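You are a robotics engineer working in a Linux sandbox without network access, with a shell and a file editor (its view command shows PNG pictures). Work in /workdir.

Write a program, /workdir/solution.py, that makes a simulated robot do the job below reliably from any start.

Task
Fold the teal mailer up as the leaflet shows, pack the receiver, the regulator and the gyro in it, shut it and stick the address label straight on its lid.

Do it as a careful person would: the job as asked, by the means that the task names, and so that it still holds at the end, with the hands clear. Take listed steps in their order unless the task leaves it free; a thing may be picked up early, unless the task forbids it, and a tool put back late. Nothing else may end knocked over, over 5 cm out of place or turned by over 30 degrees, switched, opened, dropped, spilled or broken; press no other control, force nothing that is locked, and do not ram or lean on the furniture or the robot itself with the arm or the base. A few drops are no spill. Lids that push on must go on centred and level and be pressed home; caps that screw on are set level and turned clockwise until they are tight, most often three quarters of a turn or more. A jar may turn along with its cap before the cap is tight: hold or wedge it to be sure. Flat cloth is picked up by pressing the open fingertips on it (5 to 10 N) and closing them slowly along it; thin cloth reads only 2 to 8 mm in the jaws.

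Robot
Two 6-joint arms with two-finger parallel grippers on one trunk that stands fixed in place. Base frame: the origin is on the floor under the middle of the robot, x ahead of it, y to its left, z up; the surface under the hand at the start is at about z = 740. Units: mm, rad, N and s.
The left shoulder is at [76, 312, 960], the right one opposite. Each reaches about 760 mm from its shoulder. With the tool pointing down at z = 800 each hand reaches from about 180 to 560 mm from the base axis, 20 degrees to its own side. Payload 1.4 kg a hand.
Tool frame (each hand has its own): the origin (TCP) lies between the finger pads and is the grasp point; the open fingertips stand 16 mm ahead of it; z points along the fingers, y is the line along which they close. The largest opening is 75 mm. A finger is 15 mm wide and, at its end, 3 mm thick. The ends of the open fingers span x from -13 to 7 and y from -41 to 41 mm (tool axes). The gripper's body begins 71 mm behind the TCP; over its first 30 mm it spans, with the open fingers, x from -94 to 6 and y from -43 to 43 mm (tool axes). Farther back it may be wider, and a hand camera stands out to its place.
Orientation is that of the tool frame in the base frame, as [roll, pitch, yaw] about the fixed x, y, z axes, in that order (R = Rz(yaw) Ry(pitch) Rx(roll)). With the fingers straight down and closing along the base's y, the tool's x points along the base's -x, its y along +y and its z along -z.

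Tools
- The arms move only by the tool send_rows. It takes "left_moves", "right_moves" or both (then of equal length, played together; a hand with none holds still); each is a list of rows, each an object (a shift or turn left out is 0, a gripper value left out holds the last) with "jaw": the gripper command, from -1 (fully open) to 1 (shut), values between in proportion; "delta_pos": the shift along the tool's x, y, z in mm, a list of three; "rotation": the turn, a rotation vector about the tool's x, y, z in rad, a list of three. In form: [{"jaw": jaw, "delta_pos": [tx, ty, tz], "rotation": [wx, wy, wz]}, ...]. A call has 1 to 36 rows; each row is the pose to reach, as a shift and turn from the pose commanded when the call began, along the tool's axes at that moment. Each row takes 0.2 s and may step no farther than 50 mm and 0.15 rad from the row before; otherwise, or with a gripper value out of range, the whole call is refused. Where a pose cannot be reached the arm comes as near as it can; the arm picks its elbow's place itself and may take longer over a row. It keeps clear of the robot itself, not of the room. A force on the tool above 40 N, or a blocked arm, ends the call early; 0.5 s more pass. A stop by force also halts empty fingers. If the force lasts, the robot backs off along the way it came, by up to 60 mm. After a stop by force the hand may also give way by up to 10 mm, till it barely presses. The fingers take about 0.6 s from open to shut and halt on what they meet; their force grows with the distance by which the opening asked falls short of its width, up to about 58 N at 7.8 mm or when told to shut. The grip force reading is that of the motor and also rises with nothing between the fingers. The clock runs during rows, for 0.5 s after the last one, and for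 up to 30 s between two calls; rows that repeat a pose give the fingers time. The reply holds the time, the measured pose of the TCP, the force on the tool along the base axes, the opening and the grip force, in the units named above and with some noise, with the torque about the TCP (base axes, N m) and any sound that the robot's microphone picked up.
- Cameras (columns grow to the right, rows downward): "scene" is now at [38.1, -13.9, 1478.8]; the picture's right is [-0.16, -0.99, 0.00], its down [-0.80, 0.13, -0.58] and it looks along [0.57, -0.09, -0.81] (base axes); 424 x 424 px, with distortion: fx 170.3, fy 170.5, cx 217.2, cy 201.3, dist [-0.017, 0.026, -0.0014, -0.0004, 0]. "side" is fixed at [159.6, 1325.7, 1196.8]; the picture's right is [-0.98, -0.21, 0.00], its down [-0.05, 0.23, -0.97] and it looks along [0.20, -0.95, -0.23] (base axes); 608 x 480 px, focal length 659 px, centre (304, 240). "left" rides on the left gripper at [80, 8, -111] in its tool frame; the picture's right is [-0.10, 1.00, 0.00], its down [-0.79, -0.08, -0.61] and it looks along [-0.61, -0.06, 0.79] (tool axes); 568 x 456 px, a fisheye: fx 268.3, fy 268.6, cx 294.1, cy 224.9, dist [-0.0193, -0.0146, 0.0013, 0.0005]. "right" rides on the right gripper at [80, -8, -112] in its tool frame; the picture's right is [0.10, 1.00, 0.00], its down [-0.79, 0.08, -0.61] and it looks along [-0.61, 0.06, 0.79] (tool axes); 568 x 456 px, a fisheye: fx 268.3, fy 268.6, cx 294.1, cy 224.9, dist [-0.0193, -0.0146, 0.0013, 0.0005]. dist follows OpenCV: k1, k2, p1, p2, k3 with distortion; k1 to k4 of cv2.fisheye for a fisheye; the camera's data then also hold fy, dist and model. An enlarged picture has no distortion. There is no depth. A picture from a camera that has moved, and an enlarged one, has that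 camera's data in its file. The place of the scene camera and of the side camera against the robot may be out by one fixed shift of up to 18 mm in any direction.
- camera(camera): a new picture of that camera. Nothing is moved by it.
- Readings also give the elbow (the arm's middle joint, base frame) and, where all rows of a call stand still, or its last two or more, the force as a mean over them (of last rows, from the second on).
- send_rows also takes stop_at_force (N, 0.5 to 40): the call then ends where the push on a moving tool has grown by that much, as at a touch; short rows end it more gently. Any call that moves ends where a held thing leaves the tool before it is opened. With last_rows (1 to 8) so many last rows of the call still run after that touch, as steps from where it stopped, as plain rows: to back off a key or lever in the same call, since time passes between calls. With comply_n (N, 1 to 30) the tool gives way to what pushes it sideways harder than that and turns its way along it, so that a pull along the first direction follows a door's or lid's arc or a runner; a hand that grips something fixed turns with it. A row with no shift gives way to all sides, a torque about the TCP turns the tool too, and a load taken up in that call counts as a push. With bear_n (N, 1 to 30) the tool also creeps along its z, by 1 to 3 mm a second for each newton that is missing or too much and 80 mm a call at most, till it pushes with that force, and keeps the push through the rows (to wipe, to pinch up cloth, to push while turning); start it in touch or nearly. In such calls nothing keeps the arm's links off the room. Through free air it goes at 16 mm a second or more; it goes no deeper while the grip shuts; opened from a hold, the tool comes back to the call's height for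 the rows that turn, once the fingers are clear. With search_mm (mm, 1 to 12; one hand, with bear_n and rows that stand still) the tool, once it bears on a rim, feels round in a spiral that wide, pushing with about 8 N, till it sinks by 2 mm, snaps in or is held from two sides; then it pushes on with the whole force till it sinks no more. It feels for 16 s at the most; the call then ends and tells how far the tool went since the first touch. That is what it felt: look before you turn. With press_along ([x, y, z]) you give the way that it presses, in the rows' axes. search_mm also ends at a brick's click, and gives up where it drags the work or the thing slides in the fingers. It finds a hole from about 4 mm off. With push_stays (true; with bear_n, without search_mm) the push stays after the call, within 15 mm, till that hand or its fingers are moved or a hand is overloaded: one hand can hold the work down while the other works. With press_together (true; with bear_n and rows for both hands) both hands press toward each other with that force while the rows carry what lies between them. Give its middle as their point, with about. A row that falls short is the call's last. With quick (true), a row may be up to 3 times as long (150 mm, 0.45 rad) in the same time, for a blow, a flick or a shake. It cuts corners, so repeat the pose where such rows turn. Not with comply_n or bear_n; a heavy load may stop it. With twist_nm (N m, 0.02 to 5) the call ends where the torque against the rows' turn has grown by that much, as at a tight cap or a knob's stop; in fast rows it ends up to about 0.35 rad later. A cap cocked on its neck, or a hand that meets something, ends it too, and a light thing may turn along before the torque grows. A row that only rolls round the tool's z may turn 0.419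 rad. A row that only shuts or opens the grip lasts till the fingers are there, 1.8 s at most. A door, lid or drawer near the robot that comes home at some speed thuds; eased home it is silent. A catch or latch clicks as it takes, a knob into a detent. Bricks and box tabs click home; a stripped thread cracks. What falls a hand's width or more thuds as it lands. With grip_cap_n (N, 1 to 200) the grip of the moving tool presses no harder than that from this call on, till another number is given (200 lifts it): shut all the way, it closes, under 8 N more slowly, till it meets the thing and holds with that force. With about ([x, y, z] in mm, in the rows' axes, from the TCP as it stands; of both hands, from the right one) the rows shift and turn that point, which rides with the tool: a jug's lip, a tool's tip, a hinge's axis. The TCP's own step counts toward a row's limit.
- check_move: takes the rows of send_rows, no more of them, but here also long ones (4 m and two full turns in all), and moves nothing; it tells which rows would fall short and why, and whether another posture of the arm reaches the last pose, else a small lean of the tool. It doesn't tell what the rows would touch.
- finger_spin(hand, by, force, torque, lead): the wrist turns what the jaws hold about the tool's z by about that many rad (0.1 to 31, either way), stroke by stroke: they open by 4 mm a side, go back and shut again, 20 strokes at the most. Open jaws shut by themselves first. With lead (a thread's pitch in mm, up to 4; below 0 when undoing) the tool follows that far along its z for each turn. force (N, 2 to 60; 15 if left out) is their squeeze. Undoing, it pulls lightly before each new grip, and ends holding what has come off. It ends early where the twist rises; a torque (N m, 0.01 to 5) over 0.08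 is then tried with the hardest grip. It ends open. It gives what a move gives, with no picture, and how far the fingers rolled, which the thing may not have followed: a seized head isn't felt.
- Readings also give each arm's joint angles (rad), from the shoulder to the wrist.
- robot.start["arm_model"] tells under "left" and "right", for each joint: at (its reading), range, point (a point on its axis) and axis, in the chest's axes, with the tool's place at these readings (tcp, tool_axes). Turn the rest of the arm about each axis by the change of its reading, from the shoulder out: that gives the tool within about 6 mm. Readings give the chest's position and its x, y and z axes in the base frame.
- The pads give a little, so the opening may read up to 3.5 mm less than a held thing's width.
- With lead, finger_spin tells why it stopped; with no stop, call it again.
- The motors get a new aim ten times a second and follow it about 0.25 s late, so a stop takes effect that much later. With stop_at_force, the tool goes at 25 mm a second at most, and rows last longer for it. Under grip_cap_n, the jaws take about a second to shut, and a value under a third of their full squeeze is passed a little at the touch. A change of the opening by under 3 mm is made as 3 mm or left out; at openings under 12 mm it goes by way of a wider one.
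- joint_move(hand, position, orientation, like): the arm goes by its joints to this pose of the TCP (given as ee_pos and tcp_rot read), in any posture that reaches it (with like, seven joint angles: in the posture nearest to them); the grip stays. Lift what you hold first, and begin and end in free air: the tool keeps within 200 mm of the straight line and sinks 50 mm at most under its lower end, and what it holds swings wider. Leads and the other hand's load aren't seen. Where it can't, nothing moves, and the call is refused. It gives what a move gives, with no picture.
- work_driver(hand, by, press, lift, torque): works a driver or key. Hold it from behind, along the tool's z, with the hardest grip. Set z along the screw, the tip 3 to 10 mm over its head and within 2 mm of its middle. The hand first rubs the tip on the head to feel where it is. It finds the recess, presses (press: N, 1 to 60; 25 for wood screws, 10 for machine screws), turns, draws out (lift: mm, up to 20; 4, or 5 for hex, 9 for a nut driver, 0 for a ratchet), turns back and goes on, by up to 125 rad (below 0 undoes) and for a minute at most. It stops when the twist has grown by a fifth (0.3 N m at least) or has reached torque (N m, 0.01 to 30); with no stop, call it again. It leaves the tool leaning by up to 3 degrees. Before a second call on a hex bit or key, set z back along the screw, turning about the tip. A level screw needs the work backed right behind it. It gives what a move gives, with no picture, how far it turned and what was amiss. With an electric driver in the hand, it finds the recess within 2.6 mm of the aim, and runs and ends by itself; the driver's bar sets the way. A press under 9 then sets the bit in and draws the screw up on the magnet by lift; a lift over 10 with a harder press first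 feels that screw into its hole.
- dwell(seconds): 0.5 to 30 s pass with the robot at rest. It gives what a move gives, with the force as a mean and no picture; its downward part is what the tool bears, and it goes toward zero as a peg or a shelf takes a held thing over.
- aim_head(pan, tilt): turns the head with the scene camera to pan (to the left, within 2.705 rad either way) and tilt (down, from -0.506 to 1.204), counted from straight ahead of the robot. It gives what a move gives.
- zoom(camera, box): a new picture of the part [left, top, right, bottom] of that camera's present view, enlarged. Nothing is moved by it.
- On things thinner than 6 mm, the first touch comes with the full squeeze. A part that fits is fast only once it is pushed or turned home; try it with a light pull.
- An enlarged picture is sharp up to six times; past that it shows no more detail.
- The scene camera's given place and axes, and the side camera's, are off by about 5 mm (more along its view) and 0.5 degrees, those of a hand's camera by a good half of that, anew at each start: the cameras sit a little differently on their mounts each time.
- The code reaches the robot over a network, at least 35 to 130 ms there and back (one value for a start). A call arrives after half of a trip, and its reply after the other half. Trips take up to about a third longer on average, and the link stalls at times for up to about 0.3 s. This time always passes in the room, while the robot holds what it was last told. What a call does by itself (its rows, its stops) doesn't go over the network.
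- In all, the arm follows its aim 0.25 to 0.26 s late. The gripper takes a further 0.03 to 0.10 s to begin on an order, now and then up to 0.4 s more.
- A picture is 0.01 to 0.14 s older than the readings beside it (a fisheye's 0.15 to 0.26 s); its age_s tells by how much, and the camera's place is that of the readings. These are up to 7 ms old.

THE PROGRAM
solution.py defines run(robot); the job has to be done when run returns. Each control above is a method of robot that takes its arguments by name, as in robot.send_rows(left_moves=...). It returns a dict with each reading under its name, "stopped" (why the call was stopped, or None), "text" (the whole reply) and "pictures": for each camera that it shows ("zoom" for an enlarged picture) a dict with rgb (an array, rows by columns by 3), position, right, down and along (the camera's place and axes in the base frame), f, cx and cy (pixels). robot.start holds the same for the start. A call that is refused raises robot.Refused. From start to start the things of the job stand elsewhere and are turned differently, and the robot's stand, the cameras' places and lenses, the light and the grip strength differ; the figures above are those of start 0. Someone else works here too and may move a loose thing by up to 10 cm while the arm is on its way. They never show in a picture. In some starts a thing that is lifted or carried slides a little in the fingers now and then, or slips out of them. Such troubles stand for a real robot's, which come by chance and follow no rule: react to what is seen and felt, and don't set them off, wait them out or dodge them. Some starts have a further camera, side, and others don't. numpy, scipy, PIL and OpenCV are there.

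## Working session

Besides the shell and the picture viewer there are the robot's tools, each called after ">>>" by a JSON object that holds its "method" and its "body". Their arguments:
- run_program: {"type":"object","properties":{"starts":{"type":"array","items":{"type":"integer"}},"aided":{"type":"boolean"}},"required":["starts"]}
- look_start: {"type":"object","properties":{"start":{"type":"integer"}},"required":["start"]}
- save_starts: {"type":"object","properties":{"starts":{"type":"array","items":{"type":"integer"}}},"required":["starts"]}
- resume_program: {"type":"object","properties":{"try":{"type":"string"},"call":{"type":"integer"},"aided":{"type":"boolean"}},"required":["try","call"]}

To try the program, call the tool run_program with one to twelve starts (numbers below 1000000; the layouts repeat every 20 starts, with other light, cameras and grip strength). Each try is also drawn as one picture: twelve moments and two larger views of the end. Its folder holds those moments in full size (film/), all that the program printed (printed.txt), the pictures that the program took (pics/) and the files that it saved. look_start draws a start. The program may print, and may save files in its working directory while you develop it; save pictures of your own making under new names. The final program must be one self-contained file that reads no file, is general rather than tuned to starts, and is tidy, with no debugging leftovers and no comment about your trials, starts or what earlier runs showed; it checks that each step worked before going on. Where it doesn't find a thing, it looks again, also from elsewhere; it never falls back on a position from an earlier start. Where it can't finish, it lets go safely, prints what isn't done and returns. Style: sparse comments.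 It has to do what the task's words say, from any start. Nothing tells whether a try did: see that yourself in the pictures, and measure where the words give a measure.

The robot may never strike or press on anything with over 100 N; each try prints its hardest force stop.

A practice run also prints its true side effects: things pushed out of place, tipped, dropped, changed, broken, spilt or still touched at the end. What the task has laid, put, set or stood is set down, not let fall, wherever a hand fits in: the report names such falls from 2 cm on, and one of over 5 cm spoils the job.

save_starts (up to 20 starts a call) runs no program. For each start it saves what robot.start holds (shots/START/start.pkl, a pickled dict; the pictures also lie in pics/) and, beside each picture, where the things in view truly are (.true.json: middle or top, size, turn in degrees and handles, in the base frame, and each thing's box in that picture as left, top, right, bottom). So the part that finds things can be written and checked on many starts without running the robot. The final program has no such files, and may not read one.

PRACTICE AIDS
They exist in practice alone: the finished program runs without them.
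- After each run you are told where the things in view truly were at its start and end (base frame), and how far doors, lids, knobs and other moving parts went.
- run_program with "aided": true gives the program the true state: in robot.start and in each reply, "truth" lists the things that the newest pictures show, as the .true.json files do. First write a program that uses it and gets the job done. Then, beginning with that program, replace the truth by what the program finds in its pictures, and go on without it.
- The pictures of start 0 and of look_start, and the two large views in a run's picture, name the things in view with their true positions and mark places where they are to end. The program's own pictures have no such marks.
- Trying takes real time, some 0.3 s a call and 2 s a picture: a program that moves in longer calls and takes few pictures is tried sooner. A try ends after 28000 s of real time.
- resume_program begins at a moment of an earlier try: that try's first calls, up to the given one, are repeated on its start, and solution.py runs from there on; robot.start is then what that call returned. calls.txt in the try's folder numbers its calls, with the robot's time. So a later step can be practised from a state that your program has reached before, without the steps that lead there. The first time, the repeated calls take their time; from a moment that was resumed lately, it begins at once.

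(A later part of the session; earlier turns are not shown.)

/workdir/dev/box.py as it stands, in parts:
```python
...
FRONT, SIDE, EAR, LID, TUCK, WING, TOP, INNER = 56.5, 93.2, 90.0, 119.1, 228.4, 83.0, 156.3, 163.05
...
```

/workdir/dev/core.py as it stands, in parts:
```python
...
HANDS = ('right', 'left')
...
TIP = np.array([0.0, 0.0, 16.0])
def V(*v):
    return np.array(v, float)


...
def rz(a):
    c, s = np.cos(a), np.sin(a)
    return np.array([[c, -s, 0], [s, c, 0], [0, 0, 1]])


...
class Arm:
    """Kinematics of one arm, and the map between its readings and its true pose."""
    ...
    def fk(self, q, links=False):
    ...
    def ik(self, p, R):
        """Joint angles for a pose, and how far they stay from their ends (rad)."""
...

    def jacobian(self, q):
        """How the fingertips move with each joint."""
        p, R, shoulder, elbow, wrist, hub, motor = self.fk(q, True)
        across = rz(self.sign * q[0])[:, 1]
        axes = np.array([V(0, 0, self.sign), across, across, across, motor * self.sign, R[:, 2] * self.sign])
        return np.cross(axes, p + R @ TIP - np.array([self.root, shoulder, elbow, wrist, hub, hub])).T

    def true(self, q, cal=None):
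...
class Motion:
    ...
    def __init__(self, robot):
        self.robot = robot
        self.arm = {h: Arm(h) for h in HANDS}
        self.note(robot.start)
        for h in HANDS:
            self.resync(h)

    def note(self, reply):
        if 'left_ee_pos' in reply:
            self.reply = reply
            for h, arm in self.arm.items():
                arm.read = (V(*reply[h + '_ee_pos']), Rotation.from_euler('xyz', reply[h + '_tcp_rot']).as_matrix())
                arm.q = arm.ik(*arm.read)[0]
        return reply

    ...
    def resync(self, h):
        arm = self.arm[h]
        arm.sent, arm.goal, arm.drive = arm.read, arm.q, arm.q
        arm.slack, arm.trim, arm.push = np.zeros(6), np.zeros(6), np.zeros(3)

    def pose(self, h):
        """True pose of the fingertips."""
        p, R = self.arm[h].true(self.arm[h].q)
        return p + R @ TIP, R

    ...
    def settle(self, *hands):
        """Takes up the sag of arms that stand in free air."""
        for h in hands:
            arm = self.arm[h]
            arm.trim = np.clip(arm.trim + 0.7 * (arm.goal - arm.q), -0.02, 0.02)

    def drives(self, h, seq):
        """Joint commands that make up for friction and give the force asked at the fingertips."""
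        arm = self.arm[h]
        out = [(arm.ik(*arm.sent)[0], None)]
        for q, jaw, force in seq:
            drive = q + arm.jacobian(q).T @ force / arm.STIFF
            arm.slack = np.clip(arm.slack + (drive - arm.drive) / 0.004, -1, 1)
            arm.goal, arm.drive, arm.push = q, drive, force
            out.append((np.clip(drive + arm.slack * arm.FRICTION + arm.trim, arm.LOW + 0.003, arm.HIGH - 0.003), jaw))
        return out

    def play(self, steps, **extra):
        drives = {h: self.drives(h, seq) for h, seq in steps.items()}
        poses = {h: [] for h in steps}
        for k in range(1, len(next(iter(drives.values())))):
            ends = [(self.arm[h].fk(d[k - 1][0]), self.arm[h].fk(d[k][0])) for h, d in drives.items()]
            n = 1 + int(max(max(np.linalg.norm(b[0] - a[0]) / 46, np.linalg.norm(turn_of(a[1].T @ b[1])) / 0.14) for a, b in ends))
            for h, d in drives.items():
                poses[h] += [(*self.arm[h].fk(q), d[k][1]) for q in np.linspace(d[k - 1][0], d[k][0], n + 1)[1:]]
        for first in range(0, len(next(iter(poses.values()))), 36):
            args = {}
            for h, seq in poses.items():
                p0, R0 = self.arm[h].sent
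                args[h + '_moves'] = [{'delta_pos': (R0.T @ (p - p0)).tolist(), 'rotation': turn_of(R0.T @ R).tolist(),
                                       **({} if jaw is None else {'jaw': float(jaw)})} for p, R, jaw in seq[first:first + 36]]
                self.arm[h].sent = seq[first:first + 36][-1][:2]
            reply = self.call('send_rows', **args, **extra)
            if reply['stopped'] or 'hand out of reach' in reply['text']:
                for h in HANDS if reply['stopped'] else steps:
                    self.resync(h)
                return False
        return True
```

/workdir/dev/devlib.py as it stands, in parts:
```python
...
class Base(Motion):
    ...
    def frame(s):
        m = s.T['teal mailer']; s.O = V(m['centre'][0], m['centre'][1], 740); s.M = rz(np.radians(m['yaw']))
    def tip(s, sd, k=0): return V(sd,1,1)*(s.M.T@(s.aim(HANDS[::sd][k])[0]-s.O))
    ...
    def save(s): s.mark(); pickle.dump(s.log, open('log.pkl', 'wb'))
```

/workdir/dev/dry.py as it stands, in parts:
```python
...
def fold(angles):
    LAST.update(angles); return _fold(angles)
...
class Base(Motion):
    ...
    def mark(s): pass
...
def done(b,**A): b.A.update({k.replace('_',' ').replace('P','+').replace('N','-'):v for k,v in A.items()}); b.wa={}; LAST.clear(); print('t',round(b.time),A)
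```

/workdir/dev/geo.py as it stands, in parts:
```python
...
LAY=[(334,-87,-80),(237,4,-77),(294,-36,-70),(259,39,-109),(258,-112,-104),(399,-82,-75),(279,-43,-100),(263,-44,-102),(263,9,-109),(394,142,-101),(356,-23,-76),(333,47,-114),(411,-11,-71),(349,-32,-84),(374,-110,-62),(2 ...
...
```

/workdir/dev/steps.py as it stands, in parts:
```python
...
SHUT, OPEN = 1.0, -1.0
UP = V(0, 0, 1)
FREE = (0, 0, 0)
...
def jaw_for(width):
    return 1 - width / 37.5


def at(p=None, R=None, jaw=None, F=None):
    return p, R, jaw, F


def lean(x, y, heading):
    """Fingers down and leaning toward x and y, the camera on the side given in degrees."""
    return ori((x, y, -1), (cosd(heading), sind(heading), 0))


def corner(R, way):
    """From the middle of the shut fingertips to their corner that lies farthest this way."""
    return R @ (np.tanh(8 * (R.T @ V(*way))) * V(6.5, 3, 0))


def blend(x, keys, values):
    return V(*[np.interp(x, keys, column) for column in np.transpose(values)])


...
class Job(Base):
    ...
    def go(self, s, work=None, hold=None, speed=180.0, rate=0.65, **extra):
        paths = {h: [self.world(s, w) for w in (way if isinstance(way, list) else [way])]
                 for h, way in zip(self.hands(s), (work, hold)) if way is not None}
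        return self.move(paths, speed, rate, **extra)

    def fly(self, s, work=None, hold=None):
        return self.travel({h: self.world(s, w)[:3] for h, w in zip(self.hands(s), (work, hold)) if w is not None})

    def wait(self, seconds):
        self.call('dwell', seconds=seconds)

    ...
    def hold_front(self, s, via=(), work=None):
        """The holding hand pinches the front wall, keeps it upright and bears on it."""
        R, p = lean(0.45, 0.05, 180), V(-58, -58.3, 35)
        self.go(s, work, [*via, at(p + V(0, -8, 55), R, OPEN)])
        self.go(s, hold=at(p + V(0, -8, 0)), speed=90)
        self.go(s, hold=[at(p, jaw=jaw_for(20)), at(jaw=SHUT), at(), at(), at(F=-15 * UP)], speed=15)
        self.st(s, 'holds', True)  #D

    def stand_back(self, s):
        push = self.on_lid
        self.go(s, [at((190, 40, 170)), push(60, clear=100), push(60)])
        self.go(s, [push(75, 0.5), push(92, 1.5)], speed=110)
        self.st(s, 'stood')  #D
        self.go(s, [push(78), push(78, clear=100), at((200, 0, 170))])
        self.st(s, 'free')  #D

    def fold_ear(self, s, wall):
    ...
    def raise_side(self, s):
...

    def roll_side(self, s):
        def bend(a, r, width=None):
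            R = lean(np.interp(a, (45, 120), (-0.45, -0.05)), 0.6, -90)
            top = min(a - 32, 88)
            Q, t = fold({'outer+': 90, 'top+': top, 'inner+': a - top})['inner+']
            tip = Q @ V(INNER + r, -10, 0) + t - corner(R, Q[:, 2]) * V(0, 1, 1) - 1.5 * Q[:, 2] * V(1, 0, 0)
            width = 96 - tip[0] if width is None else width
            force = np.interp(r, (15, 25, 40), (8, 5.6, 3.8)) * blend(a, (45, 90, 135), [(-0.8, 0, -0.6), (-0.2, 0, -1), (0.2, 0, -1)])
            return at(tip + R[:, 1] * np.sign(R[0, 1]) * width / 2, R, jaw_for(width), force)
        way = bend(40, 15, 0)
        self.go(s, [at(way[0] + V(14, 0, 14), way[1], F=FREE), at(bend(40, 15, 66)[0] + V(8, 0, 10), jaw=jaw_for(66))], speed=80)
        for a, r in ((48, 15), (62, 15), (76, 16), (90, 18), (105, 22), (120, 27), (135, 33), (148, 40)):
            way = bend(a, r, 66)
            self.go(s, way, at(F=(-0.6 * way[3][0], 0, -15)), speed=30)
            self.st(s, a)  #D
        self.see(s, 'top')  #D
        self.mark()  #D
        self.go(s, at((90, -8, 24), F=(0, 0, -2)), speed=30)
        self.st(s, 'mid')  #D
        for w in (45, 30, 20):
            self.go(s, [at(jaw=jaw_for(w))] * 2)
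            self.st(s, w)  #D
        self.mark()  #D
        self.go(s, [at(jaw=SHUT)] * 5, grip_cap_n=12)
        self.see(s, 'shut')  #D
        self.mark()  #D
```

>>> {"method": "resume_program", "body": {"try": "055_start18", "call": 86, "aided": true}}

```text
start 18: the program ran to its end; ended at 228 s after 12 calls; force stops 0; side effects: ml box front is still touched; ml box left side is still touched; ml box left inner is still touched; ml box flap is still touched; picture: runs/057_start18/film.png
truly, at the start (base frame, mm): teal mailer middle [311.0, -14.0, 741.0], turned -72.0 degrees; receiver middle [422.0, 374.0, 752.0], turned -10.0 degrees; teal mailer inside top [315.0, -13.0, 743.0], turned -72.0 degrees; regulator middle [412.0, 300.0, 753.0], turned -3.0 degrees; gyro middle [432.0, 449.0, 752.0], turned -1.0 degrees; address label middle [358.0, -368.0, 815.0], turned -70.0 degrees; teal mailer front wall middle [227.0, -40.0, 741.0], turned to 0.0 degrees (shut 90.0, open 0.0); sunscreen middle [265.0, 585.0, 781.0], turned -100.0 degrees; teal mailer right front ear middle [263.0, -150.0, 741.0], turned to -0.0 degrees (shut 90.0, open 0.0); teal mailer right outer wall middle [349.0, -133.0, 741.0], turned to -0.0 degrees (shut 90.0, open 0.0); teal mailer right wall top middle [359.0, -166.0, 741.0], turned to 0.0 degrees (shut 90.0, open 0.0); teal mailer back wall middle [395.0, 13.0, 741.0], turned to -0.0 degrees (shut 90.0, open 0.0); teal mailer left front ear middle [194.0, 69.0, 741.0], turned to -0.0 degrees (shut 90.0, open 0.0); teal mailer right back ear middle [428.0, -97.0, 741.0], turned to 0.0 degrees (shut 90.0, open 0.0); teal mailer left outer wall middle [273.0, 105.0, 741.0], turned to -0.0 degrees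 (shut 90.0, open 0.0); teal mailer right inner wall middle [370.0, -199.0, 741.0], turned to 0.0 degrees (shut 90.0, open 0.0)
truly, at the end (base frame, mm): teal mailer middle [367.0, 48.0, 755.0], turned -75.0 degrees; receiver middle [422.0, 374.0, 752.0], turned -10.0 degrees; teal mailer inside top [371.0, 49.0, 757.0], turned -75.0 degrees; regulator middle [412.0, 300.0, 753.0], turned -3.0 degrees; gyro middle [432.0, 449.0, 752.0], turned -1.0 degrees; address label middle [358.0, -368.0, 815.0], turned -70.0 degrees; teal mailer left front ear middle [311.0, 122.0, 798.0], turned to 89.4 degrees (shut 90.0, open 0.0); teal mailer left outer wall middle [345.0, 135.0, 796.0], turned to 89.5 degrees (shut 90.0, open 0.0); teal mailer left inner wall middle [346.0, 129.0, 797.0], turned to 98.3 degrees (shut 90.0, open 0.0); teal mailer left wall top middle [347.0, 129.0, 827.0], turned to 82.1 degrees (shut 90.0, open 0.0); teal mailer right front ear middle [339.0, -81.0, 775.0], turned to -0.8 degrees (shut 90.0, open 0.0); teal mailer left back ear middle [379.0, 141.0, 796.0], turned to 89.4 degrees (shut 90.0, open 0.0); teal mailer front wall middle [310.0, 29.0, 787.0], turned to 82.7 degrees (shut 90.0, open 0.0); teal mailer right outer wall middle [399.0, -72.0, 744.0], turned to 2.4 degrees (shut 90.0, open 0.0); teal mailer right wall top middle [408.0, -106.0, 743.0], turned to 1.8 degrees (shut 90.0, open 0.0); teal mailer back wall middle [427.0, 61.0, 786.0], turned to 83.4 degrees (shut 90.0, open 0.0)
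truly, parts that move: teal mailer front wall turns from 90 (shut) to 0 (open) degrees: 0 at the start, 0 to 86.6 on the way, 82.7 at the end; teal mailer right front ear turns from 90 (shut) to 0 (open) degrees: -0 at the start, -1.1 to -0 on the way, -0.8 at the end; teal mailer right outer wall turns from 90 (shut) to 0 (open) degrees: -0 at the start, -0 to 2.6 on the way, 2.4 at the end; teal mailer right wall top turns from 90 (shut) to 0 (open) degrees: 0 at the start, 0 to 1.8 on the way, 1.8 at the end; teal mailer back wall turns from 90 (shut) to 0 (open) degrees: -0 at the start, -0 to 83.4 on the way, 83.4 at the end; teal mailer left front ear turns from 90 (shut) to 0 (open) degrees: -0 at the start, -0 to 89.5 on the way, 89.4 at the end; teal mailer right back ear turns from 90 (shut) to 0 (open) degrees: 0 at the start, -6 to 0 on the way, -6 at the end; teal mailer left outer wall turns from 90 (shut) to 0 (open) degrees: -0 at the start, -0 to 89.9 on the way, 89.5 at the end
[87] cap  l 89,-11,22 d 1,3,2 F -2,0,4 w9 box 2,1,2 0 Lfe=90 Li=110 Lo=90 Lt=70 Lbe=90 F=87 B=83
11.8
[88] 10  l 88,-13,20 d 2,5,4 F -1,0,8 w9 box 2,1,1 0 Lfe=90 Li=109 Lo=90 Lt=71 Lbe=90 F=87 B=83
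12.9
[89] 16  l 89,-15,18 d 1,7,6 F -1,1,12 w10 box 2,1,1 0 Lfe=90 Li=104 Lo=90 Lt=76 Lbe=90 F=87 B=83
12.6
[90]  ! left hand out of reach, approached as far as the arm can: row 2 (row 2: the arm would meet the robot's body; short by 5.0 mm and 0.017 rad)
[90] 22  l 89,-17,13 d 0,0,0 F -3,3,12 w10 box 2,1,1 0 Lfe=90 Lo=90 Li=102 Lt=78 Lbe=90 F=87 B=83
11.0
[91]  ! left hand out of reach, approached as far as the arm can: row 1 (row 1: the arm would meet the robot's body; short by 19.0 mm and 0.052 rad)
[91] 28  l 89,-17,12 d 0,0,0 F -4,2,11 w10 box 2,1,1 0 Lfe=90 Lo=90 Li=102 Lt=78 Lbe=90 F=87 B=83
10.3
MARK 91
[92]  ! left hand out of reach, approached as far as the arm can: row 5 (row 5: the arm would meet the robot's body; short by 27.0 mm and 0.0 rad)
[92] free  l 100,-27,4 d 0,0,0 F 0,5,9 w35 box 1,0,2 0 Lfe=90 Lo=90 Li=101 Lt=78 Lbe=90 F=86 Rbe=-6
[93]  ! heard: click, click
[95] 8  l 119,-69,17 d -31,69,48 F -10,-5,0 w10 box -40,-12,6 18 t3 Lfe=89 Lo=90 Li=100 Lt=81 Lbe=89 F=82 Ro=2 B=83
[96] 14  l 118,-73,13 d -30,73,52 F -9,-3,3 w10 box -39,-14,4 18 t1 Lfe=89 Lo=90 Li=99 Lt=81 Lbe=89 F=82 Ro=2 B=83
[97] 22  l 118,-75,8 d -30,75,57 F -12,-2,8 w10 box -38,-14,2 19 Lfe=89 Lo=90 Li=98 Lt=82 Lbe=89 F=83 B=83
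[98] free  l 128,-71,33 d -40,71,62 F -5,-5,-13 w10 box -53,-15,15 19 t6 Lfe=89 Lo=90 Li=98 Lt=82 Lbe=89 F=83 Ro=2 Rt=2 B=83
MARK 98
```

```bash
cd /workdir; cat > /tmp/t.py <<'E'
import sys,pickle,glob
exec(open('/workdir/dev/core.py').read())
np.set_printoptions(precision=1,suppress=True,linewidth=200)
for run,marks in ((52,(45,49,57,62,67,74,80,88)),(53,(68,73,77,85)),(54,(78,82,84)),(55,(86,88))):
    d=glob.glob(f'/workdir/runs/{run:03d}_*')[0]
    L=pickle.load(open(d+'/log.pkl','rb')); last=max(int(f.split('state')[-1][:-4]) for f in glob.glob(d+'/state*.pkl'))
    for m in marks:
        st=pickle.load(open(f'{d}/state{m}.pkl','rb')); k=len(L)-1-(last-m)
        while 'left_force' not in L[k][2]: k-=1
        r=L[k][2]
        for h in HANDS:
            a=Arm(h); a.__dict__.update(st['arm'][h])
            p,R,shoulder,elbow,wrist,hub,motor=a.fk(a.q,True)
            across=rz(a.sign*a.q[0])[:,1]
            axes=np.array([V(0,0,a.sign),across,across,across,motor*a.sign,R[:,2]*a.sign])
            Jp=np.cross(axes,p-np.array([a.root,shoulder,elbow,wrist,hub,hub]))
            F=V(*r.get(h+'_mean force',r[h+'_force'])); Mo=V(*r[h+'_moment'])*1000
            dq=-(Jp@F+axes@Mo)/a.STIFF
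            qs=a.ik(*a.sent)[0]
            print(run,m,h[0],np.degrees(qs-a.q),np.degrees(dq),a.fk(a.q+dq)[0]-a.sent[0])
E
python3 /tmp/t.py
cat > dev/e.py <<'E'
def run(robot):
    b = Job(robot); s=-1
    b.go(s, [at(jaw=SHUT)] * 4, grip_cap_n=60)
    b.st(s, 'cap'); print(b.reply['left_grip_force'])
    b.go(s, [at(jaw=SHUT)] * 3, grip_cap_n=9)
    for f in (10, 15):
        b.go(s, at(F=-f*UP)); b.st(s, f); print(b.reply['left_grip_force'])
    b.wait(2); b.st(s, 'w')
    b.mark()
    b.go(s, [at(jaw=SHUT)] * 4, grip_cap_n=60)
    b.st(s, 'cap'); print(b.reply['left_grip_force'])
    b.go(s, [at(F=FREE), at(jaw=jaw_for(35)), at(), at(), at(b.tip(s) + V(0, -30, 70))], grip_cap_n=200)
    b.st(s, 'free')
    R = lean(-0.1, 0.25, -130)
    for y in (0,):
        b.go(s, [at((88, y, 95), R, SHUT), at((88, y, 76))])
        b.settle('left')
        b.go(s, [at((88, y, 65))], speed=15)
        for f in (8, 14, 22):
            b.go(s, at(F=-f*UP)); b.st(s, f)
        b.go(s, [at(F=FREE), at((88, y, 95))])
    b.st(s, 'free')
    b.save()
E
./mk dev/e.py 55 86
```

```text
52 45 r [-0.1  0.5 -0.1  0.1 -0.4  0.2] [-0.6  0.2 -0.4 -2.4  1.4 -0.2] [10.8 -7.1 -0.8]
52 45 l [0.2 4.7 2.3 2.1 4.3 0.7] [0.2 4.4 2.4 1.4 3.2 0.2] [ 4.  -4.   1.9]
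52 49 r [-0.4  3.7  3.1  5.7  2.   0.3] [-0.2  3.6  3.   6.7  1.7  0.4] [-3.9 -1.1  0.6]
52 49 l [-0.2 -0.4 -0.7  0.4 -0.4 -0.3] [ 0.  -0.3 -0.3 -0.9 -0.3 -0.2] [ 2.3 -1.4 -1.7]
52 57 r [-0.3  3.7  3.1  5.6  2.1  0.4] [-0.2  4.2  3.5  7.7  1.8  0.4] [-11.6  -8.1  -3.3]
52 57 l [-0.1 -0.4  0.2  0.5 -0.7 -0.5] [ 0.4  0.1  0.4  1.9 -0.6 -0. ] [-6.8 -3.8 -1.9]
52 62 r [-0.3  3.8  3.   5.6  2.1  0.4] [-0.4  4.   3.2  6.7  2.6  0.4] [-3.4 -5.9 -1.8]
52 62 l [-0.2 -0.4 -0.5  0.3 -0.3 -0.1] [-0.3 -0.3 -0.4 -1.   0.5 -0.1] [4.5 1.4 1.3]
52 67 r [-0.2  4.4  3.4  6.8  2.5  0.5] [-0.2  4.2  3.1  5.7  2.  -0.1] [5.6 6.7 2.2]
52 67 l [-0.2 -0.3 -0.8  0.6 -0.6 -0.3] [ 0.1 -0.2 -0.2 -0.2 -0.4 -0.1] [-1.8 -1.7 -3. ]
52 74 r [-0.2  4.5  3.3  6.9  2.5  0.4] [-0.2  4.3  3.4  7.1  2.6 -0.3] [ 0.1 -1.   0.6]
52 74 l [ 0.2  0.8 -0.2 -0.5 -0.2  0.3] [ 0.1 -0.2 -0.4 -1.5 -0.2  0.2] [ 5.4 -2.8  9. ]
52 80 r [-0.2  4.5  3.4  6.8  2.6  0.5] [-0.3  4.6  3.5  6.7  2.6  0. ] [ 0.3 -1.2 -0.9]
52 80 l [ 0.   1.3  0.8  2.1  0.9 -0.3] [-0.1  0.7  0.7  2.1  0.2 -0.6] [ 1.2 -2.7  4.2]
52 88 r [-0.1 -0.   0.   0.2 -0.  -0.1] [-0.3  0.3  0.4  0.2 -0.4 -0.3] [-3.1 -2.8 -3.6]
52 88 l [-0.1 -0.  -0.1 -0.3 -0.7  0.3] [-0.3 -0.2  0.1 -0.5 -2.8  0.8] [-2.9 -4.  -0. ]
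53 68 r [-0.1  4.4  3.3  6.9  2.5  0.4] [-0.4  4.4  3.4  7.5  3.2 -0.1] [ 0.2 -4.8 -0.1]
53 68 l [ 0.4  1.2 -0.9  0.4  0.2  0.3] [ 0.1  0.3 -0.3 -1.9  0.2  0.3] [ 6.9 -1.1  7. ]
53 73 r [-0.   3.1  2.7  5.   1.5  0.2] [-0.2  3.4  2.8  6.2  2.  -0.3] [-2.7 -5.8 -1.6]
53 73 l [ 0.3  1.6  1.1  3.9  0.1 -0.1] [ 0.4  1.2  1.   2.8 -1.2  0.1] [ 1.3 -7.1  3.7]
53 77 r [-0.2  3.5  2.7  6.1  2.   0.2] [-0.4  3.1  2.6  5.4  2.  -0.6] [5.2 2.5 2.4]
53 77 l [-1.4  5.3  2.4 -0.8  3.3 -0.9] [-1.8  5.1  2.4  0.1  2.  -0.6] [-3.8  0.9 -0.7]
53 85 r [ 0.   3.2  3.1  5.7  2.2 -0.1] [-0.1  3.3  2.6  5.5  2.4 -0.3] [3.9 1.5 0.8]
53 85 l [-0.8  3.2  2.2  7.9  2.2 -1.2] [-0.8  2.7  2.3  7.5  1.8 -1.2] [ 1.  -2.3  2.4]
54 78 r [-0.3  3.6  2.9  6.2  2.2  0.1] [-0.2  3.7  2.8  6.2  2.6 -0. ] [ 1.  -0.7 -0.2]
54 78 l [-0.3  1.3  0.8  1.3  1.3 -0.6] [-0.2  1.   0.7  1.6  0.8 -0.5] [-0.7 -1.9  1.7]
54 82 r [-0.3  3.6  2.9  6.2  2.2  0.1] [-0.1  3.5  2.5  5.2  2.3 -0.1] [5.6 4.9 2. ]
54 82 l [-0.1  0.9  0.4  0.8  1.1  0. ] [-0.1  0.6  0.3  0.7  0.4 -0. ] [ 0.5 -2.4  2.2]
54 84 r [-0.3  3.6  2.9  6.2  2.2  0.1] [-0.1  3.4  2.4  4.8  2.2 -0.1] [7.5 7.  2.8]
54 84 l [-0.1  0.9  0.3  0.8  0.9  0. ] [-0.   0.7  0.2  0.2  0.2 -0.2] [ 1.5 -4.7  2.2]
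55 86 r [-0.3  3.6  2.9  6.2  2.2  0.1] [-0.2  3.5  2.6  5.3  2.2 -0. ] [4.9 4.  1.2]
55 86 l [-0.1  0.9  0.3  0.3  0.   0.6] [-0.1  0.7  0.2 -1.4 -1.2  1.4] [ 4.  -8.8  3.4]
55 88 r [-0.3  3.5  3.1  6.   2.2  0.1] [-0.3  3.9  2.7  5.6  3.4 -0.4] [ 4.9 -0.9 -1. ]
55 88 l [ 0.2 -0.5 -0.4  0.1  0.4  0.5] [ 0.2 -0.2  0.   0.8 -0.2  0. ] [-5.4  3.4 -5.4]
```

>>> {"method": "resume_program", "body": {"try": "055_start18", "call": 86, "aided": true}}

```text
start 18: the program ran to its end; ended at 233 s after 13 calls; force stops 0; side effects: ml box front is still touched; picture: runs/058_start18/film.png
truly, at the start (base frame, mm): teal mailer middle [311.0, -14.0, 741.0], turned -72.0 degrees; receiver middle [422.0, 374.0, 752.0], turned -10.0 degrees; teal mailer inside top [315.0, -13.0, 743.0], turned -72.0 degrees; regulator middle [412.0, 300.0, 753.0], turned -3.0 degrees; gyro middle [432.0, 449.0, 752.0], turned -1.0 degrees; address label middle [358.0, -368.0, 815.0], turned -70.0 degrees; teal mailer front wall middle [227.0, -40.0, 741.0], turned to 0.0 degrees (shut 90.0, open 0.0); sunscreen middle [265.0, 585.0, 781.0], turned -100.0 degrees; teal mailer right front ear middle [263.0, -150.0, 741.0], turned to -0.0 degrees (shut 90.0, open 0.0); teal mailer right outer wall middle [349.0, -133.0, 741.0], turned to -0.0 degrees (shut 90.0, open 0.0); teal mailer right wall top middle [359.0, -166.0, 741.0], turned to 0.0 degrees (shut 90.0, open 0.0); teal mailer back wall middle [395.0, 13.0, 741.0], turned to -0.0 degrees (shut 90.0, open 0.0); teal mailer left front ear middle [194.0, 69.0, 741.0], turned to -0.0 degrees (shut 90.0, open 0.0); teal mailer right back ear middle [428.0, -97.0, 741.0], turned to 0.0 degrees (shut 90.0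, open 0.0); teal mailer left outer wall middle [273.0, 105.0, 741.0], turned to -0.0 degrees (shut 90.0, open 0.0); teal mailer right inner wall middle [370.0, -199.0, 741.0], turned to 0.0 degrees (shut 90.0, open 0.0)
truly, at the end (base frame, mm): teal mailer middle [379.0, -8.0, 742.0], turned -94.0 degrees; receiver middle [422.0, 374.0, 752.0], turned -10.0 degrees; teal mailer inside top [383.0, -8.0, 743.0], turned -94.0 degrees; regulator middle [412.0, 300.0, 753.0], turned -3.0 degrees; gyro middle [432.0, 449.0, 752.0], turned -1.0 degrees; address label middle [358.0, -368.0, 815.0], turned -70.0 degrees; teal mailer left wall top middle [386.0, 82.0, 804.0], turned to 93.7 degrees (shut 90.0, open 0.0); teal mailer right front ear middle [312.0, -118.0, 772.0], turned to -1.1 degrees (shut 90.0, open 0.0); teal mailer front wall middle [321.0, -3.0, 773.0], turned to 86.9 degrees (shut 90.0, open 0.0); teal mailer left lid wing middle [448.0, 93.0, 860.0], turned to -0.4 degrees (shut 90.0, open 0.0); teal mailer left outer wall middle [386.0, 86.0, 773.0], turned to 89.6 degrees (shut 90.0, open 0.0); teal mailer left inner wall middle [385.0, 79.0, 773.0], turned to 85.6 degrees (shut 90.0, open 0.0); teal mailer left front ear middle [353.0, 85.0, 773.0], turned to 89.5 degrees (shut 90.0, open 0.0); teal mailer left back ear middle [418.0, 80.0, 773.0], turned to 89.5 degrees (shut 90.0, open 0.0); teal mailer right outer wall middle [370.0, -132.0, 742.0], turned to 0.2 degrees (shut 90.0, open 0.0); teal mailer lid middle [440.0, -12.0, 860.0], turned to 0.2 degrees (shut 90.0, open 0.0)
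truly, parts that move: teal mailer front wall turns from 90 (shut) to 0 (open) degrees: 0 at the start, 0 to 86.9 on the way, 86.9 at the end; teal mailer right front ear turns from 90 (shut) to 0 (open) degrees: -0 at the start, -1.1 to -0 on the way, -1.1 at the end; teal mailer right outer wall turns from 90 (shut) to 0 (open) degrees: -0 at the start, -0 to 0.2 on the way, 0.2 at the end; teal mailer right wall top turns from 90 (shut) to 0 (open) degrees: 0 at the start, 0 to 0 on the way, -0 at the end; teal mailer back wall turns from 90 (shut) to 0 (open) degrees: -0 at the start, -0 to 83.3 on the way, 83.3 at the end; teal mailer left front ear turns from 90 (shut) to 0 (open) degrees: -0 at the start, -0 to 89.5 on the way, 89.5 at the end; teal mailer right back ear turns from 90 (shut) to 0 (open) degrees: 0 at the start, 0 to 0 on the way, 0 at the end; teal mailer left outer wall turns from 90 (shut) to 0 (open) degrees: -0 at the start, -0 to 89.9 on the way, 89.6 at the end
[87] cap  l 89,-11,22 d 1,3,2 F -2,0,3 w9 box 2,1,2 0 Lfe=90 Li=110 Lo=90 Lt=70 Lbe=90 F=87 B=83
55.6
[89] 10  l 88,-13,20 d 2,5,4 F -1,1,10 w9 box 2,1,1 0 Lfe=90 Li=108 Lo=90 Lt=72 Lbe=90 F=87 B=83
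12.7
[90] 15  l 89,-15,18 d 1,7,6 F -2,1,12 w9 box 2,1,1 0 Lfe=90 Li=105 Lo=90 Lt=75 Lbe=90 F=87 B=83
13.0
[91] w  l 89,-15,18 d 1,7,6 F -2,2,12 w9 box 2,1,1 0 Lfe=90 Li=104 Lo=90 Lt=76 Lbe=90 F=87 B=83
MARK 91
[92] cap  l 89,-15,18 d 1,7,6 F -3,2,15 w9 box 2,1,2 0 Lfe=90 Li=104 Lo=90 Lt=77 Lbe=90 F=87 B=83
55.6
[93] free  l 90,-38,95 d 0,0,-1 F 0,0,-1 w35 box 1,1,1 0 Lt=77 F=87 Lfe=90 Li=102 Lo=90 Lbe=90
[96]  ! heard: click, click
[96] 8  l 88,-1,64 d 0,1,1 F 0,0,8 box 2,1,1 0 Lt=81 Li=98 Lo=90 Lfe=90 Lbe=90 F=87
[97] 14  l 88,-2,63 d 0,2,2 F -1,0,15 box 2,1,1 0 Lt=82 Li=97 Lo=90 Lfe=90 Lbe=90 F=87
[98] 22  l 89,-6,60 d -1,6,5 F 0,-1,21 box 2,1,1 0 Lt=95 Lo=90 Li=86 Lfe=90 Lbe=90 F=87
[99] free  l 86,0,98 d 2,0,-3 F 1,0,-1 box 2,1,2 0 Lt=94 F=87 Lo=90 Li=86 Lfe=90 Lbe=90
MARK 99
```

```bash
cd /workdir; cat dev/dry.py dev/d1.py dev/geo.py
```

```text
"""dry run: steps against a fake robot; prints the tightest clearances of each call"""
import sys; sys.path.insert(0,'/workdir/dev')
exec(open('/workdir/dev/geo.py').read())
LAST={}
_fold=fold
def fold(angles):
    LAST.update(angles); return _fold(angles)
class W(tuple): pass
_S={}
def cloud(A):
    k=tuple(sorted((n,round(float(v))) for n,v in A.items()))
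    if k not in _S:
        if 'flat' not in _S: _S['flat']=sheet({},5)
        F=_fold(A); P={n:v@F[n][0].T+F[n][1] for n,v in _S['flat'].items()}
        Q=np.vstack(list(P.values()))
        if 'tip' in A: c=V(0,-FRONT,0); Q=np.vstack([v if n.startswith('front') else (v-c)@rx(np.radians(A['tip'])).T+c for n,v in P.items()])
        _S[k]=(cKDTree(Q),np.concatenate([[n]*len(v) for n,v in P.items()]))
    return _S[k]
class Base(Motion):
    verbose=True; feeder=250
    def __init__(s,L):
        s.arm={h:Arm(h) for h in HANDS}; s.O,s.M=frame(*L); s.A={}; s.w={h:75 for h in HANDS}; s.time=0; s.rows=[]; s.draw=[]; s.wa={}
        for h,a in s.arm.items():
            a.q=a.goal=a.drive=a.ik(V(315,-250*a.sign,957),ori((0,0,-1),(-1,0,0)))[0]; a.sent=a.read=a.fk(a.q)
    def pose(s,h): return s.aim(h)
    def tip(s, sd, k=0): return V(sd,1,1)*(s.M.T@(s.aim(HANDS[::sd][k])[0]-s.O))
    def st(s,*a,**k): pass
    def mark(s): pass
    def lk(s,*a): pass
    def width(s,h): return s.w[h]
    def call(s,name,**k): s.time+=k.get('seconds',0)+.2
    def move(s,paths,*a,**k):
        n=max(len(w) for w in paths.values()); s.ways=None
        for i in range(n):
            s.wa=s.was[i] if getattr(s,'was',None) and i<len(s.was) else s.wa
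            Motion.move(s,{h:[w[min(i,len(w)-1)]] for h,w in paths.items()},*a,**k)
        s.was=None; s.time+=.7; s.report(); return True
    def travel(s,*a,**k): Motion.travel(s,*a,**k); s.time+=.7; s.report(); return True
    def play(s,steps,**k):
        n=len(next(iter(steps.values()))); s.time+=.2*n
        for i in range(n):
            D={}
            for h,seq in steps.items():
                a=s.arm[h]; q,jaw,F=seq[i]; a.q=a.goal=q; a.push=F
                if jaw is not None: s.w[h]=(1-jaw)*37.5
            if i==n-1 or i%3==2: s.look_over(list(steps),i==n-1)
        return True
    def look_over(s,hs,end):
        T,names=cloud({**s.A,**s.wa}); H={}; R=s.rows
        for h,a in s.arm.items():
            P=parts(a,a.q,s.w[h]); H[h]={n:(v-s.O)@s.M for n,v in P.items()}
            if h in hs:
                m=np.minimum(a.q-a.LOW,a.HIGH-a.q); R.append((h[0]+' m',np.degrees(m.min()),f'j{m.argmin()+1}')); R.append((h[0]+' elbow',np.degrees(a.q[2]-a.LOW[2]),''))
                d=a.q+a.jacobian(a.q).T@a.push/a.STIFF
                R.append((h[0]+' plank',min(plank(np.vstack(list(x.values()))) for x in (P,parts(a,d,s.w[h]))),''))
                Q=np.vstack(list(H[h].values())); R.append((h[0]+' feeder',np.linalg.norm(np.maximum(np.abs(Q-[s.feeder+60,0,0])-[60,150,75],0),axis=1).min(),''))
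            for n,v in H[h].items():
                if not end and s.wa: continue
                d,i=T.query(v,distance_upper_bound=14)
                for nm in set(names[i[d<14]]):
                    if n!='finger' or FINGERS: R.append((f'{h[0]} {n}:{nm}',d[d<14][names[i[d<14]]==nm].min()-1.5,''))
                R.append((f'{h[0]} {n}:table',v[:,2].min()+(15 if n=='finger' else 0),'') ) if n!='finger' or (h in hs and a.push[2]>-1) else None
        Ql=np.vstack(list(H['left'].values()))[::2]; R.append(('gap',cKDTree(Ql).query(np.vstack(list(H['right'].values()))[::2],distance_upper_bound=60)[0].min(),'')); s.H=H
    def report(s):
        f=sys._getframe(2)
        while f.f_code.co_name in ('go','fly','press'): f=f.f_back
        B={}
        for k,v,t in s.rows:
            if k not in B or v<B[k][0]: B[k]=(v,t)
        lim=lambda k: 18 if k.endswith(' m') else 40 if 'elbow' in k else 30 if 'plank' in k else 20 if k=='gap' or 'table' in k or 'feeder' in k else 2 if 'finger' in k else 9
        o=' '.join(f'{k}={v:.0f}{t}' for k,(v,t) in B.items() if v<lim(k))
        if o and s.verbose: print(f'  {f.f_code.co_name}:{f.f_lineno}',o)
        s.rows=[]
    def pic(s,tag=''):
        ims=[]; T,_=cloud({**s.A,**s.wa})
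        for A in (V([1,0,0],[0,-1,0],[0,0,1]),V([1,0,0],[0,0,-1],[0,-1,0]),V([0,1,0],[0,0,-1],[1,0,0])):
            im=np.full((330,420,3),255,np.uint8); L=[(T.data,(150,150,0))]+[(v,{'finger':(0,0,200),'cam':(0,160,0)}.get(n,(60,60,60) if k=='right' else (160,100,100))) for k in s.H for n,v in s.H[k].items() if n!='fore']
            Q=np.vstack([v@A.T for v,c in L]); C=np.vstack([np.tile(c,(len(v),1)) for v,c in L]); o=Q[:,2].argsort(); u=(Q[o,:2]*.85+[210,165 if A[2,2] else 310]).astype(int); ok=(u>=0).all(1)&(u<[420,330]).all(1)
            im[u[ok,1],u[ok,0]]=C[o][ok]; cv2.putText(im,tag,(3,12),0,.4,(0,0,0)); ims.append(im)
        s.draw.append(np.hstack(ims))
FINGERS='-f' in sys.argv
exec(compile(open('/workdir/dev/steps.py').read(),'steps.py','exec'))
_at=at
def at(*a,**k):
    w=W(_at(*a,**k)); w.A=dict(LAST); return w
_go=Job.go
def go(s,sd,work=None,hold=None,**k):
    ws=work if isinstance(work,list) else [work]; s.was=[]; cur=s.wa
    for w in ws:
        A=getattr(w,'A',None)
        if A: cur={(n.replace('+','-') if sd<0 else n):v for n,v in A.items()}
        s.was.append(cur)
    LAST.clear(); return _go(s,sd,work,hold,**k)
Job.go=go
_grip=Job.grip
def grip(s,back,front=0,*a):
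    w=_grip(s,back,front,*a); w.A['tip']=front; LAST['tip']=front; return w
Job.grip=grip
def done(b,**A): b.A.update({k.replace('_',' ').replace('P','+').replace('N','-'):v for k,v in A.items()}); b.wa={}; LAST.clear(); print('t',round(b.time),A)
from dry import *
b=Job(LAY[18]); G=frame(390,float(sys.argv[1]),-90); b.feeder=330; b.verbose=False
b.pinch_wing(); b.lift_lid(); done(b,back=50,wingP=33); b.carry(*G); b.break_front(); done(b,front=26,back=40)
b.crease_front(26); done(b,front=75); b.verbose=True; b.crease_back(42); done(b,back=89,back_earP=-25,back_earN=-25)
b.hold_front(-1,[at((-170,-40,170))],[at(F=FREE),at((203,0,60))]); b.fold_ear(-1,'back'); done(b,back_earN=85,back=69); b.stand_back(-1); done(b,back=89); b.fold_ear(-1,'front'); done(b,front_earN=85)
b.roll_side(-1); done(b,outerN=90,topN=90,innerN=90)
"""offline checks: hand shape, distances, drawing"""
import sys; sys.path.insert(0,'/workdir/dev')
exec(open('/workdir/dev/core.py').read()+open('/workdir/dev/box.py').read())
from scipy.spatial import cKDTree
np.set_printoptions(precision=1, suppress=True, linewidth=200)
def _finger():
    P=[]
    for z in np.arange(16,-59,-4.):
        x0=np.interp(-z,[-16,32,43,53],[-6,-48,-60,-94]); t=np.interp(-z,[-16,12,60],[3,7,25])
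        for x in np.linspace(x0,6.5,max(int((6.5-x0)/5),2)+1): P+=[(x,0,z),(x,t,z)]
        for y in np.arange(0,t,5): P+=[(x0,y,z),(6.5,y,z)]
    return np.array(P)
FING=_finger()
def _box(lo,hi,d=8):
    g=np.stack(np.meshgrid(*[np.linspace(a,b,int((b-a)/d)+2) for a,b in zip(lo,hi)],indexing='ij'),-1).reshape(-1,3)
    return g[((g==lo)|(g==hi)).any(1)]
def _cyl(a,b,r,d=9):
    a,b=V(*a),V(*b); z=unit(b-a); x=unit(np.cross(z,[.3,.5,.81])); y=np.cross(z,x)
    return np.array([a+(b-a)*t+r*(np.cos(u)*x+np.sin(u)*y) for t in np.linspace(0,1,int(np.linalg.norm(b-a)/d)+2) for u in np.arange(0,6.28,d/r)]+[a,b])
BODY=np.vstack([_box((-94,-43,-86),(6,43,-60)),_cyl((-44,0,-86),(-44,0,-195),29),_box((-92,-15,-108),(-72,15,-86))])
CAMB=np.vstack([_box((-15,-5,-126),(80,5,-116)),_box((74,-18,-134),(100,18,-106))])
def parts(arm,q,width):
    p,R,sh,el,wr,hub,mo=arm.fk(q,True)
    f=np.vstack([(FING+[0,width/2,0])*[1,s,1] for s in (1,-1)])
    ac=rz(arm.sign*q[0])[:,1]
    return dict(finger=p+f@R.T, body=p+BODY@R.T, cam=p+CAMB@R.T,
        wrist=np.vstack([_cyl(hub-mo*30,hub-mo*100,31),_cyl(wr-ac*42,wr+ac*42,33),_cyl(wr,hub,40)]), fore=_cyl(wr,el,36,14))
def sheet(angles,d=4):
    out={}
    for n,(R,t) in fold(angles).items():
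        o=np.array(PANELS[n][3],np.float32); lo,hi=o.min(0),o.max(0)
        g=[(x,y) for x in np.arange(lo[0],hi[0],d) for y in np.arange(lo[1],hi[1],d) if cv2.pointPolygonTest(o,(float(x),float(y)),False)>0]
        for a,b in zip(o,np.roll(o,1,0)): g+=[a+(b-a)*u for u in np.linspace(0,1,int(np.linalg.norm(b-a)/2)+2)]
        g=np.array(g); out[n]=np.c_[g,np.full(len(g),1.5)]@R.T+t
    return out
def plank(P):
    d=np.maximum(np.abs(P-[0,0,830])-[160,450,30],0); return np.linalg.norm(d,axis=1).min()
def frame(x,y,yaw): return V(x,y,740),rz(np.radians(yaw))
def check(F,angles,tag='',draw=None,**hands):
    """hands: r=(tip,R,width) in the M frame"""
    O,M=F; S=sheet(angles); names=np.concatenate([[n]*len(v) for n,v in S.items()]); T=cKDTree(np.vstack(list(S.values()))); H={}; out=tag
    for k,(tip,R,w) in hands.items():
        a=Arm({'r':'right','l':'left'}[k]); q,m=a.ik(O+M@V(*tip)-M@R@TIP,M@R); P=parts(a,q,w); j=np.minimum(q-a.LOW,a.HIGH-q).argmin()
        out+=f' | {k} m{np.degrees(m):.0f}(j{j+1}) plank{plank(np.vstack(list(P.values()))):.0f}'
        P={n:(v-O)@M for n,v in P.items()}; H[k]=P
        for n,v in P.items():
            d,i=T.query(v); b=d.argmin()
            if d[b]<15: out+=f' {n}:{names[i[b]]}={d[b]-1.5:.0f}'
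            if n!='finger' and v[:,2].min()<15: out+=f' {n}:table={v[:,2].min():.0f}'
    if len(H)==2:
        d=[(cKDTree(v).query(u)[0].min(),n,m) for n,u in H['r'].items() for m,v in H['l'].items()]; d=min(d); out+=f' | gap {d[0]:.0f} {d[1]}-{d[2]}'
    print(out)
    if draw is not None:
        ims=[]
        for A in (V([1,0,0],[0,-1,0],[0,0,1]),V([1,0,0],[0,0,-1],[0,-1,0]),V([0,1,0],[0,0,-1],[1,0,0])):
            im=np.full((330,420,3),255,np.uint8); L=[(np.vstack(list(S.values())),(150,150,0))]+[(v,{'finger':(0,0,200),'cam':(0,160,0)}.get(n,(60,60,60) if k=='r' else (160,100,100))) for k in H for n,v in H[k].items() if n!='fore']
            Q=np.vstack([v@A.T for v,c in L]); C=np.vstack([np.tile(c,(len(v),1)) for v,c in L]); o=Q[:,2].argsort(); u=(Q[o,:2]*.75+[210,165 if A[2,2] else 300]).astype(int); ok=(u>=0).all(1)&(u<[420,330]).all(1)
            im[u[ok,1],u[ok,0]]=C[o][ok]; cv2.putText(im,tag,(3,12),0,.4,(0,0,0)); ims.append(im)
        draw.append(np.hstack(ims))
def show(draw): cv2.imwrite('/workdir/pics/a.png',np.vstack(draw))
LAY=[(334,-87,-80),(237,4,-77),(294,-36,-70),(259,39,-109),(258,-112,-104),(399,-82,-75),(279,-43,-100),(263,-44,-102),(263,9,-109),(394,142,-101),(356,-23,-76),(333,47,-114),(411,-11,-71),(349,-32,-84),(374,-110,-62),(257,-3,-98),(277,-100,-113),(348,-40,-73),(311,-14,-72),(281,49,-76)]
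def mir(tip,z,x,w=0,s=1): m=V(s,1,1); return (V(*tip)*m,ori(V(*z)*m,V(*x)*m),w)
```

```bash
cd /workdir; python3 - <<'E'
s=open('dev/steps.py').read()
i=s.index("    def roll_side")
s=s[:i]+'''    def roll_side(self, s):
        def bend(a, r, width=66):
            R = lean(np.interp(a, (45, 120), (-0.45, -0.05)), np.interp(a, (90, 148), (0.6, 0.45)), -90)
            top = min(a - 32, 88)
            Q, t = fold({'outer+': 90, 'top+': top, 'inner+': a - top})['inner+']
            tip = Q @ V(INNER + r, -8, 0) + t - corner(R, Q[:, 2]) * V(0, 1, 1) - 1.5 * Q[:, 2] * V(1, 0, 0)
            force = np.interp(r, (15, 25, 40), (8, 5.6, 3.8)) * blend(a, (45, 90, 135), [(-0.8, 0, -0.6), (-0.2, 0, -1), (0.2, 0, -1)])
            return at(tip + R[:, 1] * np.sign(R[0, 1]) * width / 2, R, jaw_for(width), force)
        p, R = bend(40, 15, 0)[:2]
        self.go(s, [at(p + V(14, 0, 14), R, F=FREE), at(bend(40, 15)[0] + V(8, 0, 10), jaw=jaw_for(66))], speed=80)
        way = [bend(a, r) for a, r in ((48, 15), (62, 15), (76, 16), (90, 18), (105, 22), (120, 27), (135, 33), (148, 40))]
        self.go(s, way, [at(F=(-0.6 * w[3][0], 0, -15)) for w in way], speed=22)
        self.st(s, 'rolled')  #D
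        for attempt in range(3):
            if self.seat(s):
                return
            self.go(s, [at((90, -20, 90), lean(-0.05, 0.45, -90), jaw_for(50))])

    def seat(self, s):
        """Squeezes the rolled wall shut, drags its tabs into the slots and presses them home."""
        self.go(s, at((90, -4, 28), lean(-0.05, 0.45, -90), F=-2 * UP), at(F=-15 * UP), speed=40)
        self.go(s, [at(jaw=jaw_for(35)), at(jaw=jaw_for(24)), at()])
        self.go(s, [at(jaw=SHUT)] * 4, grip_cap_n=35)
        self.st(s, 'shut')  #D
        self.go(s, at(jaw=SHUT), grip_cap_n=9)
        self.go(s, [at(F=-14 * UP), at((90, -4, 19))] + [at()] * 3, speed=12)
        self.st(s, 'slid')  #D
        self.go(s, [at(F=FREE), at(jaw=jaw_for(35)), at(), at(), at((90, -30, 90))], grip_cap_n=200)
        self.go(s, [at((88, 0, 92), lean(-0.1, 0.25, -130), SHUT), at(), at(), at((88, 0, 76))])
        self.st(s, 'let go')  #D
        self.go(s, [at((88, 2, 65)), at(F=-22 * UP), at()], speed=15)
        self.st(s, 'pressed')  #D
        self.go(s, [at(F=FREE), at((88, 0, 95))])
        return self.clicks >= 2

    def shift(self, s, way):
        """The holding hand slides the mailer along the table."""
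        held = self.tip(s, 1)
        self.go(s, hold=at(F=FREE))
        self.O = self.O + way
        self.go(s, hold=[at(held), at(), at(F=-15 * UP)], speed=70)
        self.st(s, 'shifted', True)  #D

    def let_go(self, s):
        self.go(s, hold=[at(F=FREE), at(jaw=jaw_for(30)), at(), at(self.tip(s, 1) + V(-20, 0, 60))], speed=100)

    def close_side(self, s):
        self.fold_ear(s, 'back')
        self.stand_back(s)
        self.fold_ear(s, 'front')
        self.mark()  #D
        self.clicks = 0
        self.raise_side(s)
        self.roll_side(s)
'''
open('dev/steps.py','w').write(s)
s=open('dev/core.py').read()
s=s.replace('''    def jacobian(self, q):
        """How the fingertips move with each joint."""
        p, R, shoulder, elbow, wrist, hub, motor = self.fk(q, True)
        across = rz(self.sign * q[0])[:, 1]
        axes = np.array([V(0, 0, self.sign), across, across, across, motor * self.sign, R[:, 2] * self.sign])
        return np.cross(axes, p + R @ TIP - np.array([self.root, shoulder, elbow, wrist, hub, hub])).T
''','''    def give(self, q, force, moment=(0, 0, 0), at=TIP):
        """How far the joints yield to a load on the tool."""
        p, R, shoulder, elbow, wrist, hub, motor = self.fk(q, True)
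        across = rz(self.sign * q[0])[:, 1]
        axes = np.array([V(0, 0, self.sign), across, across, across, motor * self.sign, R[:, 2] * self.sign])
        levers = np.cross(axes, p + R @ at - np.array([self.root, shoulder, elbow, wrist, hub, hub]))
        return (levers @ force + axes @ moment) / self.STIFF
''')
s=s.replace("drive = q + arm.jacobian(q).T @ force / arm.STIFF","drive = q + arm.give(q, force)")
s=s.replace('''            self.reply = reply
''','''            self.reply = reply
            self.clicks += sum(line.count('click') for line in reply['text'].splitlines() if line.startswith('heard'))
''')
s=s.replace('''        self.robot = robot
''','''        self.robot, self.clicks = robot, 0
''')
s=s.replace('''            if reply['stopped'] or 'hand out of reach' in reply['text']:
                for h in HANDS if reply['stopped'] else steps:
                    self.resync(h)
                return False
''','''            if reply['stopped']:
                for h in HANDS:
                    self.resync(h)
                return False
            if 'hand out of reach' in reply['text']:
                for h in steps:
                    self.recover(h)
                return False
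''')
s=s.replace('''    def pose(self, h):
''','''    def recover(self, h):
        """After a row fell short, tells the commanded pose from the load on the motors."""
        arm = self.arm[h]
        arm.goal = arm.q
        arm.drive = arm.q - arm.give(arm.q, self.reply[h + '_force'], 1000 * V(*self.reply[h + '_moment']), 0 * TIP)
        arm.sent, arm.push = arm.fk(arm.drive), -V(*self.reply[h + '_force'])

    def pose(self, h):
''')
open('dev/core.py','w').write(s)
s=open('dev/dry.py').read()
s=s.replace("a.jacobian(a.q).T@a.push/a.STIFF","a.give(a.q,a.push)").replace("s.wa={}\n        for h,a","s.wa={}; s.clicks=2\n        for h,a")
open('dev/dry.py','w').write(s)
E
grep -n jacobian dev/*.py
cat > dev/d1.py <<'E'
from dry import *
b=Job(LAY[18]); G=frame(float(sys.argv[1]),float(sys.argv[2]),-90); b.feeder=330; b.verbose=False
b.O,b.M=G; done(b,front=87,back=85,wingP=30,back_earN=85,front_earN=85)
b.fly(-1,at((170,-40,150),lean(-.5,0,0),SHUT),at((-170,-40,150),lean(.5,0,180),SHUT)); b.hold_front(-1); b.verbose=True
b.raise_side(-1); b.roll_side(-1); done(b,outerN=90,topN=90,innerN=90)
b.let_go(-1); b.go(1,at((190,-40,150))); b.hold_front(1); b.shift(1,V(0,float(sys.argv[3]),0))
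b.fold_ear(1,'back'); done(b,back_earP=85,back=80); b.stand_back(1); done(b,back=85); b.fold_ear(1,'front'); done(b,front_earP=85)
b.raise_side(1); b.roll_side(1); done(b,outerP=90,topP=90,innerP=90)
E
cd dev; python3 d1.py 380 0 70
```

```text
t 0 {'front': 87, 'back': 85, 'wingP': 30, 'back_earN': 85, 'front_earN': 85}
  pry:87 l finger:table=13
  seat:276 l body:wing-=2
  seat:278 l body:wing-=2
t 57 {'outerN': 90, 'topN': 90, 'innerN': 90}
t 93 {'back_earP': 85, 'back': 80}
t 100 {'back': 85}
  fold_ear:227 r plank=22
t 116 {'front_earP': 85}
  pry:87 r finger:table=13
  pry:94 r body:wing+=9
  raise_side:241 r feeder=11
  roll_side:257 r body:wing+=-0
  seat:266 r body:wing+=1
  seat:267 r body:wing+=1
  seat:268 r body:wing+=1
  seat:270 r body:wing+=1
  seat:271 r body:wing+=-0
  seat:273 r body:wing+=-0
  seat:274 r body:wing+=7
  seat:276 r body:wing+=-0
  seat:278 r body:wing+=-0
t 162 {'outerP': 90, 'topP': 90, 'innerP': 90}
```

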